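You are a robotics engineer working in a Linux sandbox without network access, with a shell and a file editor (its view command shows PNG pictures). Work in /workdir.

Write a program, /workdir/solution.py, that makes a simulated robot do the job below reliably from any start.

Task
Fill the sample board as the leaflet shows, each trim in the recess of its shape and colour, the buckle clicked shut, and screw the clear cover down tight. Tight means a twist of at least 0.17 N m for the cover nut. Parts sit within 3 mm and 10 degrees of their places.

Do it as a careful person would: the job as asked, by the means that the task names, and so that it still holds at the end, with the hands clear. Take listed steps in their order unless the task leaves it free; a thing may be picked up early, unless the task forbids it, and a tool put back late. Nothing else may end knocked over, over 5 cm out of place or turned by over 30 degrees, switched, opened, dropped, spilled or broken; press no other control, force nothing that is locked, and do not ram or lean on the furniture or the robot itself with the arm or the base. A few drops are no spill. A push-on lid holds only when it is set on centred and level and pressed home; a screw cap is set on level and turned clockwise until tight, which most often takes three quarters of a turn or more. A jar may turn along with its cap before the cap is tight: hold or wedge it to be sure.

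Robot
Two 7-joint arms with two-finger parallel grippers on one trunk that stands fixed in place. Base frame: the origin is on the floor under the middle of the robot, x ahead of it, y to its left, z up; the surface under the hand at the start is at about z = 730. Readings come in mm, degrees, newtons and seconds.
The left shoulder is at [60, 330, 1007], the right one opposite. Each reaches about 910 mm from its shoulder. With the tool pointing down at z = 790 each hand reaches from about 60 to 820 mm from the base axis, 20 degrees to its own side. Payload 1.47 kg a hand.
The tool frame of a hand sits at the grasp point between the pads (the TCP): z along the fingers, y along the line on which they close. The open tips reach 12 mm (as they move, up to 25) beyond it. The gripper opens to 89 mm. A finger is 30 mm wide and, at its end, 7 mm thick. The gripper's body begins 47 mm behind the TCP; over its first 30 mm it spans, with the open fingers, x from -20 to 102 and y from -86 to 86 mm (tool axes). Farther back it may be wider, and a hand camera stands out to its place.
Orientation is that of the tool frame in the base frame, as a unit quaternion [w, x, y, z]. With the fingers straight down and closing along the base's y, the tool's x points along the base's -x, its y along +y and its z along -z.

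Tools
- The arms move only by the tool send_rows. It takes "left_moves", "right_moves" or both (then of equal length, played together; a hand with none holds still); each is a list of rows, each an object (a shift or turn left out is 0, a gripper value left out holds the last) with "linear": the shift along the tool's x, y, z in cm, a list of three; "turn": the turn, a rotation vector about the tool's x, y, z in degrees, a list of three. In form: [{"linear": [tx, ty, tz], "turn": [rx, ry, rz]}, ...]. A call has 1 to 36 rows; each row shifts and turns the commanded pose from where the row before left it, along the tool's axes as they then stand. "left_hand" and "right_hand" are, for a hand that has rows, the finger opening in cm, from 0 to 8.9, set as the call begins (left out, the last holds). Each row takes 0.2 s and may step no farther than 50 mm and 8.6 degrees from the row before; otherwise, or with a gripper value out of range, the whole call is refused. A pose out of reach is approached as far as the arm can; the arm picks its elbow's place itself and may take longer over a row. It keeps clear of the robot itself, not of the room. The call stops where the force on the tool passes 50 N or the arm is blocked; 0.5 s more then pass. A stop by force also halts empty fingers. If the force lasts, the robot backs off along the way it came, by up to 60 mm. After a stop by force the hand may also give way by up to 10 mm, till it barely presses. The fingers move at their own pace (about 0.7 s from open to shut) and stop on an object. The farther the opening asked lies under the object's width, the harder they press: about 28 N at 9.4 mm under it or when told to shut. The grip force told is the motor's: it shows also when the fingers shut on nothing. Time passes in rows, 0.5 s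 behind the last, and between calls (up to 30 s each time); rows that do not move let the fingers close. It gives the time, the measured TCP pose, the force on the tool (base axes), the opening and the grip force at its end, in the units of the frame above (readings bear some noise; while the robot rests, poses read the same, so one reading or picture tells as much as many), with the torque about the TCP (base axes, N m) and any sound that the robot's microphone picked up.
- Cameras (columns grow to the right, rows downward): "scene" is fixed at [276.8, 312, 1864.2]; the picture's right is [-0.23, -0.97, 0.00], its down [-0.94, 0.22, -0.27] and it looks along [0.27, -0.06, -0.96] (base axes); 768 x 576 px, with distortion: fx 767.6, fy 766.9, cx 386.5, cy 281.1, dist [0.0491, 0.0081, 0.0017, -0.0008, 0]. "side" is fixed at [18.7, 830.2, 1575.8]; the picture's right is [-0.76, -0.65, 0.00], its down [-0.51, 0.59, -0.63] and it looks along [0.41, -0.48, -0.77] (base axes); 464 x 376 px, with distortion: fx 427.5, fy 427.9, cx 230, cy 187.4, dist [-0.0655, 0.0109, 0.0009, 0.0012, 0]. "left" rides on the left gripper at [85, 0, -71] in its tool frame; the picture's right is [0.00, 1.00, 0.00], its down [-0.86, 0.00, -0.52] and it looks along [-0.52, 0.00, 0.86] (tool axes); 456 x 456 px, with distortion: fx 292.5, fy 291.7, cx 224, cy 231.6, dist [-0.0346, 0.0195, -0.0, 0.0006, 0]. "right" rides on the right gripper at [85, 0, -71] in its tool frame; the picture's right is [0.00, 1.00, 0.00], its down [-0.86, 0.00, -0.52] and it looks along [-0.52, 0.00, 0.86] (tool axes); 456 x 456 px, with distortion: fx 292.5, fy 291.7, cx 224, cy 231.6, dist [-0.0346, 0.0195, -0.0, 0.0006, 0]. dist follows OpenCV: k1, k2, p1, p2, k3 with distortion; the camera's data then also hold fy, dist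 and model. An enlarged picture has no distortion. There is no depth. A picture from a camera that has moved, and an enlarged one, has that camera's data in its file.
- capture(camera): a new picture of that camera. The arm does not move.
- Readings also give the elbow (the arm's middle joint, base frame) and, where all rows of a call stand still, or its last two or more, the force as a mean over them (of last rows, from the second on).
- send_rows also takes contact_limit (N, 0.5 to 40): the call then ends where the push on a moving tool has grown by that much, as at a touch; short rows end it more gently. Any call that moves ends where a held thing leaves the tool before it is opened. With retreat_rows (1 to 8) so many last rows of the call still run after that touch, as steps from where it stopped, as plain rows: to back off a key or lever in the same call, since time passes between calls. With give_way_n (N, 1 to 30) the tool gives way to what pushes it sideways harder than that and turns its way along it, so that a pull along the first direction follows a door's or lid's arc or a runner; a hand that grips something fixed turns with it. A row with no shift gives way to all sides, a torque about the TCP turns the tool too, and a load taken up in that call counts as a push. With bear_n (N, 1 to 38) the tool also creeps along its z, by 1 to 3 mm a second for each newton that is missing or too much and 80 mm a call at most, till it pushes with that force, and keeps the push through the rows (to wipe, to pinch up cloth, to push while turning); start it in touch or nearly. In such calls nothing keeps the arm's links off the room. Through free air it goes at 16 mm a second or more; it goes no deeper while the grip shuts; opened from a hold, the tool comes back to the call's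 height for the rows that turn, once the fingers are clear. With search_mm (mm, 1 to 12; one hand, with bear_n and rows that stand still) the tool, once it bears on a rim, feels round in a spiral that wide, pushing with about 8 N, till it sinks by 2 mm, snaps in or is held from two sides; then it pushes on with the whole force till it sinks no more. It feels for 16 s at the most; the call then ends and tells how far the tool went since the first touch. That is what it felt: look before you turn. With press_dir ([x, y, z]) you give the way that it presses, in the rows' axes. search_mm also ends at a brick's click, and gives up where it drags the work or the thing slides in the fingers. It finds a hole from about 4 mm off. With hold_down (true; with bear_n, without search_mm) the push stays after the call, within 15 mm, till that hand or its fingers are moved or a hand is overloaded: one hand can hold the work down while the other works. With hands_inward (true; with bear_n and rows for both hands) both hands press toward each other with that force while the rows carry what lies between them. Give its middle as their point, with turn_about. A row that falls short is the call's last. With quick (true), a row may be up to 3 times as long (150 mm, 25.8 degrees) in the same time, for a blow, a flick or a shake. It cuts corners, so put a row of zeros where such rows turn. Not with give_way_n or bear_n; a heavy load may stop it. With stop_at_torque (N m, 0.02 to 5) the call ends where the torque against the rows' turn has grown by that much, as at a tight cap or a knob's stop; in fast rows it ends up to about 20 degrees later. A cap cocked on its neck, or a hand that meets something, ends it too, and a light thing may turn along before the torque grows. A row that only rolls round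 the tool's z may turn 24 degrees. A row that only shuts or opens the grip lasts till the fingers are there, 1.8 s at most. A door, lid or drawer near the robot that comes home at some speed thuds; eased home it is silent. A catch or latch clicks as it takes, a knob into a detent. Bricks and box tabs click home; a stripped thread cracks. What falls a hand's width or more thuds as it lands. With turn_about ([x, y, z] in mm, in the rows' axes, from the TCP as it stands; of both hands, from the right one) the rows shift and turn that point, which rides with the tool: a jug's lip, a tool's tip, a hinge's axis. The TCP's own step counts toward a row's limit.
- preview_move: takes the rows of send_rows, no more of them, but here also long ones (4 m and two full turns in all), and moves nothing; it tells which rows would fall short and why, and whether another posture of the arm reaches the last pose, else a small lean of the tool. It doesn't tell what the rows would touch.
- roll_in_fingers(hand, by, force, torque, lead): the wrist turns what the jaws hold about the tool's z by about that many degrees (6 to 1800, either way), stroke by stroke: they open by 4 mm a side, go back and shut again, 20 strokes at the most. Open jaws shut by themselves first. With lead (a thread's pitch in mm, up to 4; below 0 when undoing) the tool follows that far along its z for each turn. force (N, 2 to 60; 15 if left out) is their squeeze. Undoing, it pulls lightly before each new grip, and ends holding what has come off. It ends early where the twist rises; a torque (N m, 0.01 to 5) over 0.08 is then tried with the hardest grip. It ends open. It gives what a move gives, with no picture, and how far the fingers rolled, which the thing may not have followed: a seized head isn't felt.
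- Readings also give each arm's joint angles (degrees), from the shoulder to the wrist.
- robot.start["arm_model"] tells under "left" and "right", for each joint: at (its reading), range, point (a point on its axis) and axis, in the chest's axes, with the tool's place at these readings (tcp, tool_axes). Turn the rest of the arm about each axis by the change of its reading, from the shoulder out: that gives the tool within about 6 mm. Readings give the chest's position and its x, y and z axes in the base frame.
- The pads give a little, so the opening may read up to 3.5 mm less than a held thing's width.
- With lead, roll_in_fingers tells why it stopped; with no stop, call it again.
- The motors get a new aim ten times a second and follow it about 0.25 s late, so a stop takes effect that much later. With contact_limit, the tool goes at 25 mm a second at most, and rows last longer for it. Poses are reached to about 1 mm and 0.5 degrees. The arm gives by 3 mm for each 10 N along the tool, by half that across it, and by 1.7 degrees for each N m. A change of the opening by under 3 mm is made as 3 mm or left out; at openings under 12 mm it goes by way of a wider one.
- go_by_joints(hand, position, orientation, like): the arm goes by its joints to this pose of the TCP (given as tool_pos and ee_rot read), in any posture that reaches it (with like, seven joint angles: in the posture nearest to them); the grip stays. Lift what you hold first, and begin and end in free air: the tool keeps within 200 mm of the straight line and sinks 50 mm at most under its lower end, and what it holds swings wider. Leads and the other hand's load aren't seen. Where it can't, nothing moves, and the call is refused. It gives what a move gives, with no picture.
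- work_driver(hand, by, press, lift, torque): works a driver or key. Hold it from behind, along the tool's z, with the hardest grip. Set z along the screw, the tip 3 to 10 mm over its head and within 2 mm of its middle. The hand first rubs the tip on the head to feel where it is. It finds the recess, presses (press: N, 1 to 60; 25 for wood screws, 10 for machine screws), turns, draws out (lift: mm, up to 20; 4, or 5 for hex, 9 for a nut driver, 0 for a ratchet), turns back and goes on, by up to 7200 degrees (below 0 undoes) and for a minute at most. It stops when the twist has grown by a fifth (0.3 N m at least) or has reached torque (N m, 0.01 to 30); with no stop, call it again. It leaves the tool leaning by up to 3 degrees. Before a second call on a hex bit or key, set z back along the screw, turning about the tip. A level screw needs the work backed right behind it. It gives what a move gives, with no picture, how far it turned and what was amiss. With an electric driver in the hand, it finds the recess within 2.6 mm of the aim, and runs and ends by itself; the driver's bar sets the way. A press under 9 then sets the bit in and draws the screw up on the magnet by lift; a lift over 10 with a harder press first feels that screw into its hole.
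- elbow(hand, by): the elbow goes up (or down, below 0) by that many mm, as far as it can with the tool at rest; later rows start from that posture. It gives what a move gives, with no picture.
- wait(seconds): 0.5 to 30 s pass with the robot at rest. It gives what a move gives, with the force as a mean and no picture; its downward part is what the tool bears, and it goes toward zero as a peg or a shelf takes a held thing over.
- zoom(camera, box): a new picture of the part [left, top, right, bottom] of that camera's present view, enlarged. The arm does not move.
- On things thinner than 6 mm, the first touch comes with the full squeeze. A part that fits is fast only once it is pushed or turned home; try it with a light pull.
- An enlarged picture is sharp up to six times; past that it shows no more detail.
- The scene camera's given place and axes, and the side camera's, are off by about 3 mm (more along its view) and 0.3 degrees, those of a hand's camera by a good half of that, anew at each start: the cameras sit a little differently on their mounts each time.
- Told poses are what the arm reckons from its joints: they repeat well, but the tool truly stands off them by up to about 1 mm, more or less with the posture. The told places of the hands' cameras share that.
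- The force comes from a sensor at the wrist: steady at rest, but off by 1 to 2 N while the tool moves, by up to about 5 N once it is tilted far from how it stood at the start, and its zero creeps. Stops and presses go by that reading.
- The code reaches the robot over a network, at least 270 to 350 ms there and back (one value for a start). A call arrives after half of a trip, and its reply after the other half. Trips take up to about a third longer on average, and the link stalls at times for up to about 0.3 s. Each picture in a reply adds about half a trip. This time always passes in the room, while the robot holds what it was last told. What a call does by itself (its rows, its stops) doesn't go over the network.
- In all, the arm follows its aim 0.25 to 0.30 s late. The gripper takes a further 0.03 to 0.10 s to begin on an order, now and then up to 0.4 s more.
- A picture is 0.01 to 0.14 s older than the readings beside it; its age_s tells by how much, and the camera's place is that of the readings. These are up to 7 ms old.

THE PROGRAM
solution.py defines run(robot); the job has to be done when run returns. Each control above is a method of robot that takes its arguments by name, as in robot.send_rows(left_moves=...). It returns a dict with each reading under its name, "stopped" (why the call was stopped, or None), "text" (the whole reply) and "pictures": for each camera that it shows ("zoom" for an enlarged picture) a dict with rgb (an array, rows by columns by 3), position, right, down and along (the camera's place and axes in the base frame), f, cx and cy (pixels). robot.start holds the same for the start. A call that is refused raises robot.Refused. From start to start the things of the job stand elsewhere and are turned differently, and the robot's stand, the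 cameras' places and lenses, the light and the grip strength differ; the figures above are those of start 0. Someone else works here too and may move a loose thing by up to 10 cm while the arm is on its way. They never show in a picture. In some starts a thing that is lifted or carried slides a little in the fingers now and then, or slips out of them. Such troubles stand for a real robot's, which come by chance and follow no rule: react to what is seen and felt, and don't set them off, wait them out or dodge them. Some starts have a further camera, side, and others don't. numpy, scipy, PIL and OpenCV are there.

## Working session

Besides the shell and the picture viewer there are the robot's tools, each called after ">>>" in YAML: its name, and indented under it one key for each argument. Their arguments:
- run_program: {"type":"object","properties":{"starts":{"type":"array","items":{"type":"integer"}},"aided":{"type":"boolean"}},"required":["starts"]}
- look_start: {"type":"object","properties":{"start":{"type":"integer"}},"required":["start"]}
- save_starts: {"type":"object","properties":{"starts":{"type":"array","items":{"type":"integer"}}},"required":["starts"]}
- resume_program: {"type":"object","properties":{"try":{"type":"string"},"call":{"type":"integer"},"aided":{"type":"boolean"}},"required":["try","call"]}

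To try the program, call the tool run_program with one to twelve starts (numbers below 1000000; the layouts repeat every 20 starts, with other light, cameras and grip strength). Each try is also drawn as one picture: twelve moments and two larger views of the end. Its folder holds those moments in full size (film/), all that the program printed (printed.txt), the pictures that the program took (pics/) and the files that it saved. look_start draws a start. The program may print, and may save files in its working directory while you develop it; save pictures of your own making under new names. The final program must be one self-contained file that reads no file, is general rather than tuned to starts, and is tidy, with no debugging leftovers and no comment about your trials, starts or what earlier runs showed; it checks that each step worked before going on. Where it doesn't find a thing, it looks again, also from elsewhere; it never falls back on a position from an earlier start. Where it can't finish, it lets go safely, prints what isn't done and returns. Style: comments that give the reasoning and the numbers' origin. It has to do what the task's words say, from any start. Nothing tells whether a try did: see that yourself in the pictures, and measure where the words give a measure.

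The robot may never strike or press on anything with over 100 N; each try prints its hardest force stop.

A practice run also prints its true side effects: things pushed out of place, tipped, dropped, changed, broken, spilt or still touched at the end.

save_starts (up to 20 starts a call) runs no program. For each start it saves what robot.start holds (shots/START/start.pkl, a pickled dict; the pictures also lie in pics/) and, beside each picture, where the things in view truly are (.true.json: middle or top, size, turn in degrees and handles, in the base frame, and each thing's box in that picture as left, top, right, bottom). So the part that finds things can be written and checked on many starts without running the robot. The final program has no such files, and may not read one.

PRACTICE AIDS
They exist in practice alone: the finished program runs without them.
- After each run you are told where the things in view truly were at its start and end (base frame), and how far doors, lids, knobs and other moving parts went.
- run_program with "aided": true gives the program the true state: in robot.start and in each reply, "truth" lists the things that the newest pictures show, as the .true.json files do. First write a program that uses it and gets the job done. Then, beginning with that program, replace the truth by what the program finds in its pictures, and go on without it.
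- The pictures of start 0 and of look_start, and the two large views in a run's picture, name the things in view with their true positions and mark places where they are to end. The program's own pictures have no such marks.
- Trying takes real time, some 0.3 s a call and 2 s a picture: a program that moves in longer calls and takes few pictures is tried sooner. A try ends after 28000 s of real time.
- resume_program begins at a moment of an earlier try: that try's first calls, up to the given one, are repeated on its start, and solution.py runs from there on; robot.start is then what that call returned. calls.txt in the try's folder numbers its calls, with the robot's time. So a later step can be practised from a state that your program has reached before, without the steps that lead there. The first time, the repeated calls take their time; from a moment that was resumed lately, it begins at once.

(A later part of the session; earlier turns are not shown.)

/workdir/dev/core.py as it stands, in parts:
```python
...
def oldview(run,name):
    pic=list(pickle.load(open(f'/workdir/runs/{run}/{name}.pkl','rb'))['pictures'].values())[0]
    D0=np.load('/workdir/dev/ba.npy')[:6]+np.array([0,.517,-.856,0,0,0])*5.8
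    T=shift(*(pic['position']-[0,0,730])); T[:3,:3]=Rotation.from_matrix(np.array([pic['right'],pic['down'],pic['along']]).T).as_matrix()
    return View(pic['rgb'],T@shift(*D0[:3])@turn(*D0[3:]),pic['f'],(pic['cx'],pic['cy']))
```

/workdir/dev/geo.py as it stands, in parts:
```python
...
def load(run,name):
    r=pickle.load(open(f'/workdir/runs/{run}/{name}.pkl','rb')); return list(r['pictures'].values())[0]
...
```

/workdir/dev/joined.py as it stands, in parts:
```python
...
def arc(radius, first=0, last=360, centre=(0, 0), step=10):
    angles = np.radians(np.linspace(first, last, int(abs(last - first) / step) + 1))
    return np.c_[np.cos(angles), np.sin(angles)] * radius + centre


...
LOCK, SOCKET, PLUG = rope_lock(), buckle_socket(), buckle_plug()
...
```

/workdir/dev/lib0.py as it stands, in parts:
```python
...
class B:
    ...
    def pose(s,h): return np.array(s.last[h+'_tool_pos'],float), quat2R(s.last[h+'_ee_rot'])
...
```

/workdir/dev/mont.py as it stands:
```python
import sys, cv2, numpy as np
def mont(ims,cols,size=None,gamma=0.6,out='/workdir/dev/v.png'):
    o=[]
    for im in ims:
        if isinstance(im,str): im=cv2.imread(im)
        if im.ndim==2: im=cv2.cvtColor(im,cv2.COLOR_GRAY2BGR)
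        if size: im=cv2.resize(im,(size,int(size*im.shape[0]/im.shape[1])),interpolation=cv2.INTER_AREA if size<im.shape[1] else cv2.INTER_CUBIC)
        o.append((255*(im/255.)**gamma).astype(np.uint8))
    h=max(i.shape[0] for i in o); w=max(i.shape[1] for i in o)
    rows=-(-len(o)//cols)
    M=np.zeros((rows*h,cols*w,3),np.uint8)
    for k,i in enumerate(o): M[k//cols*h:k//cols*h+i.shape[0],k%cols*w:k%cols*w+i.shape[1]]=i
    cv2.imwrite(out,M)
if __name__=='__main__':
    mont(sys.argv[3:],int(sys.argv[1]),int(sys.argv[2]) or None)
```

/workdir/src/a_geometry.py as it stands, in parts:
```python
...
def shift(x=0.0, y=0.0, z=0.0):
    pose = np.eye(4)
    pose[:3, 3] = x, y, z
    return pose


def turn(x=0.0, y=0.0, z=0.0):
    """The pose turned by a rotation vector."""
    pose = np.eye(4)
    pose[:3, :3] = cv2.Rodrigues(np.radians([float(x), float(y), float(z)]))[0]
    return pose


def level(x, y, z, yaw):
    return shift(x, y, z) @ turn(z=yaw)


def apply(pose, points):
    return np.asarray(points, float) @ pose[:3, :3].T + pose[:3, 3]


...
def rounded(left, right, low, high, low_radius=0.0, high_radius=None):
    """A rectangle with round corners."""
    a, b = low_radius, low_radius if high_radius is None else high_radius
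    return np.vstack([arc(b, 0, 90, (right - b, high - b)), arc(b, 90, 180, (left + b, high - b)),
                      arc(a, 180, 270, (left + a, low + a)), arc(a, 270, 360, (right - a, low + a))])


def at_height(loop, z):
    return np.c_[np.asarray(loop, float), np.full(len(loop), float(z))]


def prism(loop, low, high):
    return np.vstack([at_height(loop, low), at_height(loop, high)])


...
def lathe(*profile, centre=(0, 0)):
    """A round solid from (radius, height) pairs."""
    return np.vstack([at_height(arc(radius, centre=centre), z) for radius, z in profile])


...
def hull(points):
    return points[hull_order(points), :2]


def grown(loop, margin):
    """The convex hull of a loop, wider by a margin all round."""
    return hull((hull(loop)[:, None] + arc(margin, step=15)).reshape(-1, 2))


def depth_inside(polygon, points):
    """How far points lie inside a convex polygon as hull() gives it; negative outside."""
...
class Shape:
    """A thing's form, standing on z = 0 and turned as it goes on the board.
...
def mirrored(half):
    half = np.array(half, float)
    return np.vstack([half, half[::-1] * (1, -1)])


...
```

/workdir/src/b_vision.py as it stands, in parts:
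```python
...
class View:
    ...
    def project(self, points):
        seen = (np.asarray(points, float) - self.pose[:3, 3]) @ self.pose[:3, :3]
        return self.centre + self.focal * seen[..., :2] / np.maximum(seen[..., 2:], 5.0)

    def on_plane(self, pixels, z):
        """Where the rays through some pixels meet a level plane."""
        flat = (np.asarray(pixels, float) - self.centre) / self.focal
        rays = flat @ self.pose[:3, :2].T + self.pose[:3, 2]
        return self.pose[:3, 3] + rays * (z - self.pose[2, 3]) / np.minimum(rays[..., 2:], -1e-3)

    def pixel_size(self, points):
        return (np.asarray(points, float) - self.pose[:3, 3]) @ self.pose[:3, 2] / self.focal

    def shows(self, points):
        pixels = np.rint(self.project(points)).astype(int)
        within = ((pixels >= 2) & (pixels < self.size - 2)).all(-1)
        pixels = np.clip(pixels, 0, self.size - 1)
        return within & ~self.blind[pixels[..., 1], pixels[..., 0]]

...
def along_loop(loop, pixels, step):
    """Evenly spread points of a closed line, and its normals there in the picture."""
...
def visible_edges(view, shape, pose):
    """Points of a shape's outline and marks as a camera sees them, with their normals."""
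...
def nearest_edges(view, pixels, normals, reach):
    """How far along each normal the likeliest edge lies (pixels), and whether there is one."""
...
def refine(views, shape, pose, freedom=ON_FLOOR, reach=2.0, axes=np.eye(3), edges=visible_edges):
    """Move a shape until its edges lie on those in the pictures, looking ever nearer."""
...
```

View /workdir/dev/v.png

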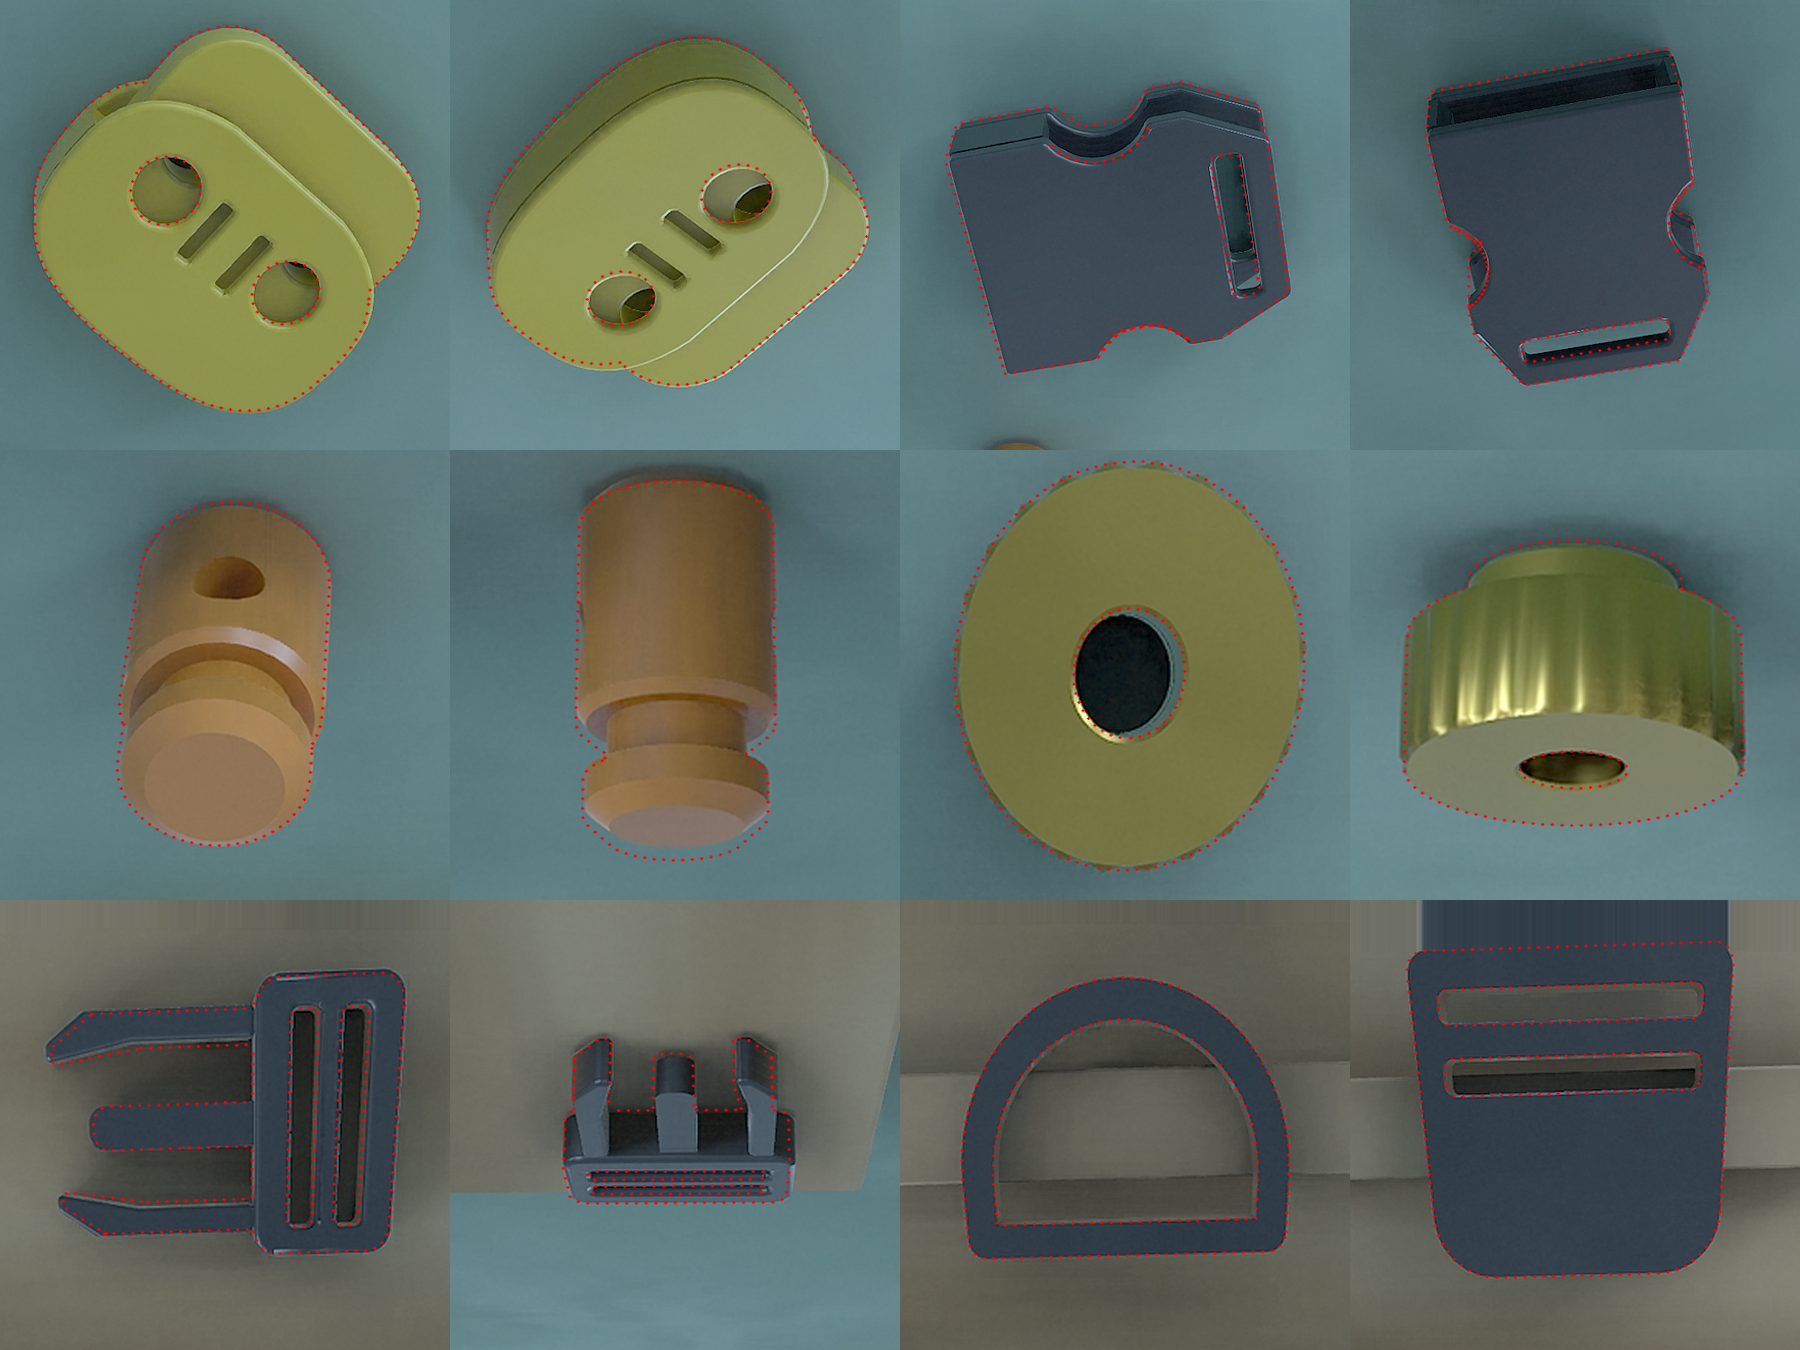

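```bash
cd /workdir/dev; cat > dims.py <<'E'
from core import *
from scipy.spatial import cKDTree
def tune(build,p0,V,pose,sig=.3,rounds=4,fixz=None):
    p0=np.array(p0,float); n=len(p0); x=np.zeros(n+4+3*len(V)); x[:n]=p0
    def poses(x): return [shift(*(x[n:n+3]+x[n+4+3*k:n+7+3*k]))@pose@turn(z=x[n+3]) for k in range(len(V))]
    for r in range(rounds):
        sh=build(*x[:n]); T=[]
        for v,P in zip(V,poses(x)):
            if r==0: P=refine([v],sh,P,(.5,.5,.5,0,0,.1),1.5).pose
            p,nr=visible_edges(v,sh,P); w=apply(P,p); px=v.project(w); o,f=nearest_edges(v,px,nr,(.6 if r<2 else .3)/v.pixel_size(P[:3,3])); f&=v.shows(w)
            T.append((px+o[:,None]*nr)[f])
        def fun(x):
            sh=build(*x[:n]); sh.radius=5; e=[]
            for v,P,t in zip(V,poses(x),T):
                p,nr=visible_edges(v,sh,P); px=v.project(apply(P,p)); d,i=cKDTree(px).query(t)
                e.append(((t-px[i])*nr[i]).sum(1)*v.pixel_size(P[:3,3]))
            e=np.concatenate(e)/.1; fun.e=e
            return np.r_[np.sign(e)*np.sqrt(np.log1p(e**2))*.5,(x[:n]-p0)/1.,x[n+4:]/sig,x[n+3]/3,0 if fixz is None else (x[n+2]-fixz)/.2]
        def jac(x):
            return np.array([(fun(x+d)-fun(x-d))/.04 for d in np.eye(len(x))*.02]).T
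        x=least_squares(fun,x,jac,max_nfev=6).x
    fun(x); print(np.round(x[:n],2).tolist(),x[n:n+4],'inl',(abs(fun.e)<2).mean().round(2),'maxoff',abs(x[n+4:]).max().round(2))
    return build(*x[:n]),poses(x)
def lock(a,b,c,n,h,r,tw,tv,tr,t0,t1,hr,hu,hv,hz):
    circle = arc(1, step=6); oval = np.sign(circle) * abs(circle) ** (2 / n)
    return Shape([np.vstack([prism(oval*(a,b)+(0,c), r, h-r), prism(oval*(a-r,b-r)+(0,c), 0, h)]),np.vstack([prism(rounded(-tw,tw,-tv,0,tr,0),t0+r,t1-r),prism(rounded(r-tw,tw-r,r-tv,0,tr-r,0),t0,t1)])],[at_height(arc(hr, centre=(u, hv)), hz) for u in (-hu, hu)])
def sock(L,w,t,a,b,c,d,e,f,g,z0,z1,nr,nv,s0,s1,sw):
    pieces = [[(-L, t), (a, w), (b, w), (c, d)],[(-8, e), (8, e)],[(f, d), (g, w), (L, w)]]
    notches = [at_height(arc(nr, side * -150, side * -30, (0.4, side * nv)), z1) for side in (1, -1)]
    marks = [np.vstack([notch, notch[::-1]]) for notch in notches]+[at_height(rounded(s0,s1,-sw,sw, 0.8), z1)]
    return Shape([prism(mirrored(piece), z0,z1) for piece in pieces], marks)
def tog(r0,z0,r,z1,r2,z2,rn,rc,z3,z4,rt,z5):
    return Shape([lathe((r0, 0), (r, z0), (r, z1), (r2, z2)), lathe((rn, 16), (rn, 22)),lathe((rc,z3), (rc, z4), (rt, z5))])
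def nut(rc,r,z0,z1,rt,rh):
    return Shape([lathe((rc, 0), (rc, 5)), lathe((r, z0), (r, z1-.5),(rt,z1))], [lathe((rh, z1))])
def plug(vi,k,ti,to,b,vo,z0,z1,m,mw,h0,L,hw,hr,y0,y1,s0,s1,sl,sw):
    prong = np.array([(5, vi), (k, vi), (-L, ti), (-L, to), (b, vo), (5, vo)])
    pieces = [prong[[0, 1, 4, 5]], prong[[1, 2, 3, 4]] + [(1, 0), (0, 0), (0, 0), (0.3, 0)]]
    solids = [prism(piece * (1, side), z0,z1) for piece in pieces for side in (1, -1)]
    solids += [prism(rounded(m, 7, -mw, mw, 2), z0,z1),prism(rounded(h0, L, -hw, hw, hr), y0,y1)]
    return Shape(solids,[at_height(rounded(u, u + sl, -sw, sw, 1), y1) for u in (s0,s1)])
if __name__=='__main__':
  L=lambda s:[oldview('003_start0',n) for n in s.split()]
  tune(lock,[21.05,14.4,4.3,2.6,11,.5,18,18.7,9,2,9,3.95,9.65,.5,10.6],L('lock0 lock90 lock180 locktop lockside0 lockside-90'),level(333.8,33.8,.3,-129.5))
  tune(sock,[19.9,15.8,10.8,-10.4,-6.2,-3.2,13,12.2,4,7,.4,13.5,7.4,19.4,-16.2,-12.6,10],L('sock0 sock90 sock180 sock-90 socktop sockside0'),level(395.8,-77.2,.3,-78.7),fixz=0)
  tune(tog,[7,.8,7.5,17,6.4,18,5.3,6.9,21.3,24.2,5,26],L('tog0 togside-90 tog90 tog180 tog-90'),level(442.3,-93.5,.3,0))
  tune(nut,[7,10.85,4,13,10.6,3.45],L('nuttop nutside-90'),level(370.6,275.4,.3,0),fixz=0)
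  tune(plug,[9.1,-12,7.6,9,-17.2,12.5,.8,7.2,-17.6,2.5,3.9,22.5,15.6,3,.3,7.7,8.3,14.7,3.5,12.3],L('plugtop plugside-90 plugside0'),level(633.85,-69,12.3,-88.6),fixz=0)
E
time python3 dims.py
cat > rec.py <<'E'
from core import *
from scipy.spatial import cKDTree
xb=np.load('ba.npy')
V=[]
for k in range(6):
    for i in range(3):
        for j in range(2):
            v=oldview('004_start0',f'bd{k}_{i}{j}'); d=xb[7+6*k:13+6*k]; v.pose=v.pose@shift(*d[:3])@turn(*d[3:]); V.append(v)
Z=740.05+5.8-730
B=level(514.7,299.1,Z-16,-90)
def meas(loop,z,near,reach=1.0):
    """edge points on plane z seen on the near (occluding) or far side"""
    out=[]
    loop=hull(loop); p,n=along_loop(at_height(loop,z),loop,1.0)
    for v in V:
        w=apply(B,p); nw=np.c_[n,0*n[:,0]]@B[:3,:3].T; d=v.pose[:3,3]-w; s=(d*nw).sum(1)/d[:,2]
        ok=v.shows(w)&((s>.02) if near else (s<-.5))
        if ok.sum()<3: continue
        px=v.project(w[ok]); t=v.project(w[ok]+np.cross([0,0,1],nw[ok])*.1)-px; nr=t[:,::-1]*(1,-1); nr/=norm(nr,axis=1)[:,None]
        o,f=nearest_edges(v,px,nr,reach/v.pixel_size(w[ok]).mean())
        out.append(np.c_[apply(inv(B),v.on_plane((px+o[:,None]*nr)[f],Z-16+z))[:,:2],s[ok][f]])
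    return np.vstack(out)
def fit(name,build,p0,near=True):
    p=np.array(p0,float)
    for reach in (1.5,.6):
        P=meas(build(*p),16,near,reach)
        r=least_squares(lambda p:depth_inside(hull(build(*p)),P),p,loss='cauchy',f_scale=.1,diff_step=1e-3); p=r.x
    P=meas(build(*p),13,False,.6); dep=3-np.median(depth_inside(hull(build(*p)),P)/P[:,2])
    print(name,p,len(r.fun),(abs(r.fun)<.2).mean().round(2),'depth',dep.round(2))
fit('board',lambda a,b,c,d:rounded(a,b,c,d),[-148,148,-107,107],False)
for u in (-100,-50,.01,50,100): fit('lock',lambda u,v,c:grown(LOCK.points,c)+(u,v),[u,73.3,.7])
for s,u in ((20,-118),(25,-80),(38,-33)): fit('lad',lambda u,v,a,b,r0,r1:rounded(-a,a,-b,b,r0,r1)+(u,v),[u,12,s/2+4.7,.275*s+11.7,3,10])
for s,u in ((20,22),(25,62),(38,111)): fit('ring',lambda u,v,a,b,r0:rounded(-a,a,-b,b,r0,a)+(u,v),[u,12,s/2+5.2,s/4+7.95,3])
for u in (-104,-66,-28): fit('tog',lambda u,v,r:arc(r,step=5)+(u,v),[u,-58,8.1])
fit('sock',lambda u,v,c:grown(SOCKET.points,c)+(u,v),[42,-58,.7])
E
python3 rec.py
```

```text
[21.06, 14.55, 4.33, 2.71, 11.17, 0.34, 18.06, 18.46, 9.04, 2.39, 8.79, 3.97, 9.63, 0.64, 10.84] [-0.43  0.44 -0.09 -0.08] inl 0.95 maxoff 0.63
[19.78, 15.9, 11.07, -10.3, -6.03, -2.85, 13.07, 12.25, 4.17, 7.48, 0.82, 13.44, 7.42, 19.44, -16.15, -12.55, 9.94] [-0.15  0.   -0.01  0.04] inl 0.69 maxoff 0.36
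[6.55, 1.49, 7.52, 17.03, 6.74, 17.98, 5.21, 6.82, 21.85, 24.57, 5.08, 25.96] [-0.03 -0.13  0.42 -0.01] inl 0.98 maxoff 0.42
[6.8, 10.74, 3.7, 12.69, 10.72, 3.38] [ 0.02  0.08  0.07 -0.43] inl 0.86 maxoff 0.37
[9.5, -12.26, 7.69, 9.55, -18.08, 12.79, 0.57, 6.82, -17.96, 2.49, 3.98, 22.8, 15.88, 3.03, 0.2, 7.22, 8.5, 14.98, 3.71, 12.5] [ 0.19  0.29 -0.03  0.1 ] inl 0.87 maxoff 0.33
board [-147.99  147.94 -106.95  107.16] 2180 0.95 depth 0.14
lock [-99.94  73.73   0.79] 174 0.97 depth 2.9
lock [-49.91  73.62   0.67] 345 1.0 depth 2.49
lock [-0.03 73.65  0.75] 298 0.96 depth 2.75
lock [49.86 73.71  0.81] 246 1.0 depth 2.88
lock [99.75 73.58  0.71] 399 0.98 depth 2.57
lad [-117.69   12.06   14.5    17.23    3.79    9.6 ] 197 1.0 depth 2.12
lad [-80.01  12.05  17.28  18.58   3.86   9.73] 331 1.0 depth 2.72
lad [-33.07  12.07  23.78  22.17   3.87   9.87] 530 1.0 depth 2.59
ring [21.85 12.06 15.3  13.01  3.35] 181 1.0 depth 2.45
ring [61.83 12.04 17.84 14.25  3.42] 240 1.0 depth 2.45
ring [110.76  12.04  24.29  17.5    3.36] 394 1.0 depth 2.56
tog [-104.    -57.84    8.04] 98 0.96 depth 2.71
tog [-66.03 -57.82   8.03] 121 0.94 depth 2.59
tog [-28.08 -57.85   8.05] 181 1.0 depth 2.8
sock [ 42.   -58.03   1.07] 213 0.98 depth 2.91
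real	1m9.930s
user	1m16.415s
sys	0m0.097s
```

```bash
cd /workdir && ls . src dev runs && cat src/a_geometry.py
```

```text
.:
dev
pics
runs
shots
solution.py
src
start0

dev:
ba.npy
ba.py
col.py
core.py
dims.py
ext.py
geo.py
joined.py
k.py
lib0.py
m0.png
m1.png
m2.png
m3.png
m4.png
mont.py
orthos.npy
parts.py
rec.py
t1.py
tr.py
v.png
v1.png

runs:
002_start0
003_start0
004_start0
005_start0

src:
a_geometry.py
b_vision.py
"""Fill the sample board, click the buckle shut and screw the cover down.

The scene camera tells roughly where things lie.  Every grasp and every fit is
then measured with the camera of the hand that does it, by laying a model of
the part over the edges in an enlarged picture.

Lengths are in mm and angles in degrees.  A pose is a 4 x 4 matrix in the base
frame's axes, with z counted from the table top.  Sizes of things were measured
in rectified close-ups unless a comment names another source.
"""
import itertools
from collections import namedtuple
from functools import cached_property

import cv2
import numpy as np
from numpy.linalg import inv, norm
from scipy.optimize import least_squares
from scipy.spatial.transform import Rotation


class Setback(Exception):
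    """A step did not work; it may be tried again."""


# ---------------------------------------------------------------- geometry

def shift(x=0.0, y=0.0, z=0.0):
    pose = np.eye(4)
    pose[:3, 3] = x, y, z
    return pose


def turn(x=0.0, y=0.0, z=0.0):
    """The pose turned by a rotation vector."""
    pose = np.eye(4)
    pose[:3, :3] = cv2.Rodrigues(np.radians([float(x), float(y), float(z)]))[0]
    return pose


def level(x, y, z, yaw):
    return shift(x, y, z) @ turn(z=yaw)


def apply(pose, points):
    return np.asarray(points, float) @ pose[:3, :3].T + pose[:3, 3]


def rotation_of(pose):
    return Rotation.from_matrix(pose[:3, :3]).as_rotvec(degrees=True)


def bearing(vector):
    return np.degrees(np.arctan2(vector[1], vector[0]))


def yaw_of(pose):
    """Read off the y axis, which stays level when a hand leans or a part lies."""
    return bearing(pose[:3, 1]) - 90


def tilt_of(pose):
    return np.degrees(np.arccos(np.clip(pose[2, 2], -1, 1)))


def wrap(angle, period=360):
    return (angle + period / 2) % period - period / 2


def apart(first, second):
    """The distance between two poses, seen from above."""
    return norm(first[:2, 3] - second[:2, 3])


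def arc(radius, first=0, last=360, centre=(0, 0), step=10):
    angles = np.radians(np.linspace(first, last, int(abs(last - first) / step) + 1))
    return np.c_[np.cos(angles), np.sin(angles)] * radius + centre


def rounded(left, right, low, high, low_radius=0.0, high_radius=None):
    """A rectangle with round corners."""
    a, b = low_radius, low_radius if high_radius is None else high_radius
    return np.vstack([arc(b, 0, 90, (right - b, high - b)), arc(b, 90, 180, (left + b, high - b)),
                      arc(a, 180, 270, (left + a, low + a)), arc(a, 270, 360, (right - a, low + a))])


def at_height(loop, z):
    return np.c_[np.asarray(loop, float), np.full(len(loop), float(z))]


def prism(loop, low, high):
    return np.vstack([at_height(loop, low), at_height(loop, high)])


def box(xs, ys, zs):
    return np.array(list(itertools.product(xs, ys, zs)), float)


def lathe(*profile, centre=(0, 0)):
    """A round solid from (radius, height) pairs."""
    return np.vstack([at_height(arc(radius, centre=centre), z) for radius, z in profile])


def hull_order(points):
    return cv2.convexHull(np.ascontiguousarray(points[:, :2], np.float32), returnPoints=False)[:, 0]


def hull(points):
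    return points[hull_order(points), :2]


def grown(loop, margin):
    """The convex hull of a loop, wider by a margin all round."""
    return hull((hull(loop)[:, None] + arc(margin, step=15)).reshape(-1, 2))


def depth_inside(polygon, points):
    """How far points lie inside a convex polygon as hull() gives it; negative outside."""
    sides = np.roll(polygon, -1, 0) - polygon
    long_enough = norm(sides, axis=1) > 1e-3
    sides, corners = sides[long_enough], polygon[long_enough]
    inward = np.c_[-sides[:, 1], sides[:, 0]] / norm(sides, axis=1)[:, None]
    return (points[..., :2] @ inward.T - (corners * inward).sum(1)).min(-1)


# ---------------------------------------------------------------- the things

class Shape:
    """A thing's form, standing on z = 0 and turned as it goes on the board.

    solids  corner points of the convex pieces that it is made of
    marks   closed lines on upward faces that show as edges
    widths  what the jaws span across its y and its x; one figure if it is round
    free    how much of its foot the finger tips leave free
    rests   the turns about its y axis in which it can come to rest
    """

    def __init__(self, solids, marks=(), widths=(), free=0.0, rests=(0,)):
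        self.solids, self.marks, self.widths = list(solids), list(marks), widths
        self.free, self.rests = free, rests
        self.round = len(widths) == 1
        self.points = np.vstack(self.solids)
        self.height = self.points[:, 2].max()
        self.middle = np.array([0, 0, self.height / 2])
        self.radius = norm(self.points - self.middle, axis=1).max()

    def resting(self, x, y, floor, yaw, rest=0):
        """Its pose when it rests on a floor with its middle over x, y."""
        pose = turn(z=yaw) @ turn(y=rest) @ shift(*-self.middle)
        return shift(x, y, floor - apply(pose, self.points)[:, 2].min()) @ pose


def rope_lock():
    """A superelliptic body with two cord holes, and a thinner plunger that stands out."""
    circle = arc(1, step=6)
    oval = np.sign(circle) * abs(circle) ** (2 / 2.6)
    body, rim = oval * (21.05, 14.4) + (0, 4.3), oval * (20.5, 13.85) + (0, 4.3)
    tab, tab_rim = rounded(-18, 18, -18.7, 0, 9, 0), rounded(-17.5, 17.5, -18.2, 0, 8.5, 0)
    solids = [np.vstack([prism(body, 0.5, 10.5), prism(rim, 0, 11)]),
              np.vstack([prism(tab, 2.5, 8.5), prism(tab_rim, 2, 9)])]
    holes = [at_height(arc(3.95, centre=(u, 0.5)), 10.6) for u in (-9.65, 9.65)]
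    return Shape(solids, holes, (37.4, 42.1), free=3.5)


def strap_ring(strap):
    """A half circle on 10 mm of straight side, with a wall of 4.5 mm."""
    u, v = strap / 2 + 4.5, strap / 4 + 7.25
    hole = rounded(4.5 - u, u - 4.5, 4.5 - v, v - 4.5, 0.3, u - 4.5)
    return Shape([prism(rounded(-u, u, -v, v, 2.5, u), 0, 6)], [at_height(hole, 6)],
                 (2 * v, 2 * u), free=1.8)


def ladder_buckle(strap):
    """A plate 8 mm wider than its strap, with two slots by its square end."""
    u, v = strap / 2 + 4, 0.275 * strap + 11
    slots = [at_height(rounded(4 - u, u - 4, low - v, high - v, 1.5), 8)
             for low, high in ((4.4, 8.6), (12.6, 17.3))]
    return Shape([prism(rounded(-u, u, -v, v, 2.5, 9.5), 0, 8)], slots, (2 * v, 2 * u), free=2.5)


def mirrored(half):
    half = np.array(half, float)
    return np.vstack([half, half[::-1] * (1, -1)])


def buckle_socket():
    """Tail, waist and mouth; the mouth opens toward +x."""
    pieces = [[(-19.9, 10.8), (-10.4, 15.8), (-6.2, 15.8), (-3.2, 13)],
              [(-8, 12.2), (8, 12.2)],
              [(4, 13), (7, 15.8), (19.9, 15.8)]]
    notches = [at_height(arc(7.4, side * -150, side * -30, (0.4, side * 19.4)), 13.5)
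               for side in (1, -1)]
    marks = [np.vstack([notch, notch[::-1]]) for notch in notches]
    marks.append(at_height(rounded(-16.2, -12.6, -10, 10, 0.8), 13.5))
    return Shape([prism(mirrored(piece), 0.2, 13.5) for piece in pieces], marks,
                 (31.6, 39.8), free=4.0)


def buckle_plug():
    """A slotted head with three prongs toward -x."""
    prong = np.array([(5, 9.1), (-12, 9.1), (-22.5, 7.6), (-22.5, 9), (-17.2, 12.5), (5, 12.5)])
    pieces = [prong[[0, 1, 4, 5]], prong[[1, 2, 3, 4]] + [(1, 0), (0, 0), (0, 0), (0.3, 0)]]
    solids = [prism(piece * (1, side), 0.8, 7.2) for piece in pieces for side in (1, -1)]
    solids += [prism(rounded(-17.6, 7, -2.5, 2.5, 2), 0.8, 7.2),
               prism(rounded(3.9, 22.5, -15.6, 15.6, 3), 0.3, 7.7)]
    slots = [at_height(rounded(u, u + 3.5, -12.3, 12.3, 1), 7.7) for u in (8.3, 14.7)]
    return Shape(solids, slots, (31.3, 45.0), free=1.5)


LOCK, SOCKET, PLUG = rope_lock(), buckle_socket(), buckle_plug()
RINGS = {strap: strap_ring(strap) for strap in (38, 25, 20)}
LADDERS = {strap: ladder_buckle(strap) for strap in (38, 25, 20)}
TOGGLE = Shape([lathe((7, 0), (7.5, 0.8), (7.5, 17), (6.4, 18)), lathe((5.3, 17), (5.3, 22)),
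                lathe((6.9, 21.3), (6.9, 24.2), (5, 26))],
               widths=(15.0,), free=9.0, rests=(0, 90, 180))
NUT = Shape([lathe((7, 0), (7, 5)), lathe((10.85, 4), (10.85, 13))], [lathe((3.45, 13))],
            widths=(21.8,), free=4.0, rests=(0, 90, 180))

# The board's own frame has its origin on the table under its middle, x along its
# rows (to the right as one reads it) and y toward the row of rope locks.
BOARD_HALF, BOARD_TOP, RECESS_DEPTH = np.array([148.0, 107.0]), 16.0, 3.0
POST_TOP, STUD_TOP, COVER_THICK = 40.0, 53.7, 3.0
STUDS = np.array([(137.0, 96.0), (-137.0, -96.0)])
POSTS = np.vstack([STUDS, STUDS * (1, -1)])
BOARD = Shape([box((-148, 148), (-107, 107), (0, BOARD_TOP))]
              + [lathe((6, BOARD_TOP), (6, POST_TOP), centre=post) for post in POSTS]
              + [lathe((3, POST_TOP), (3, STUD_TOP), centre=stud) for stud in STUDS])
```

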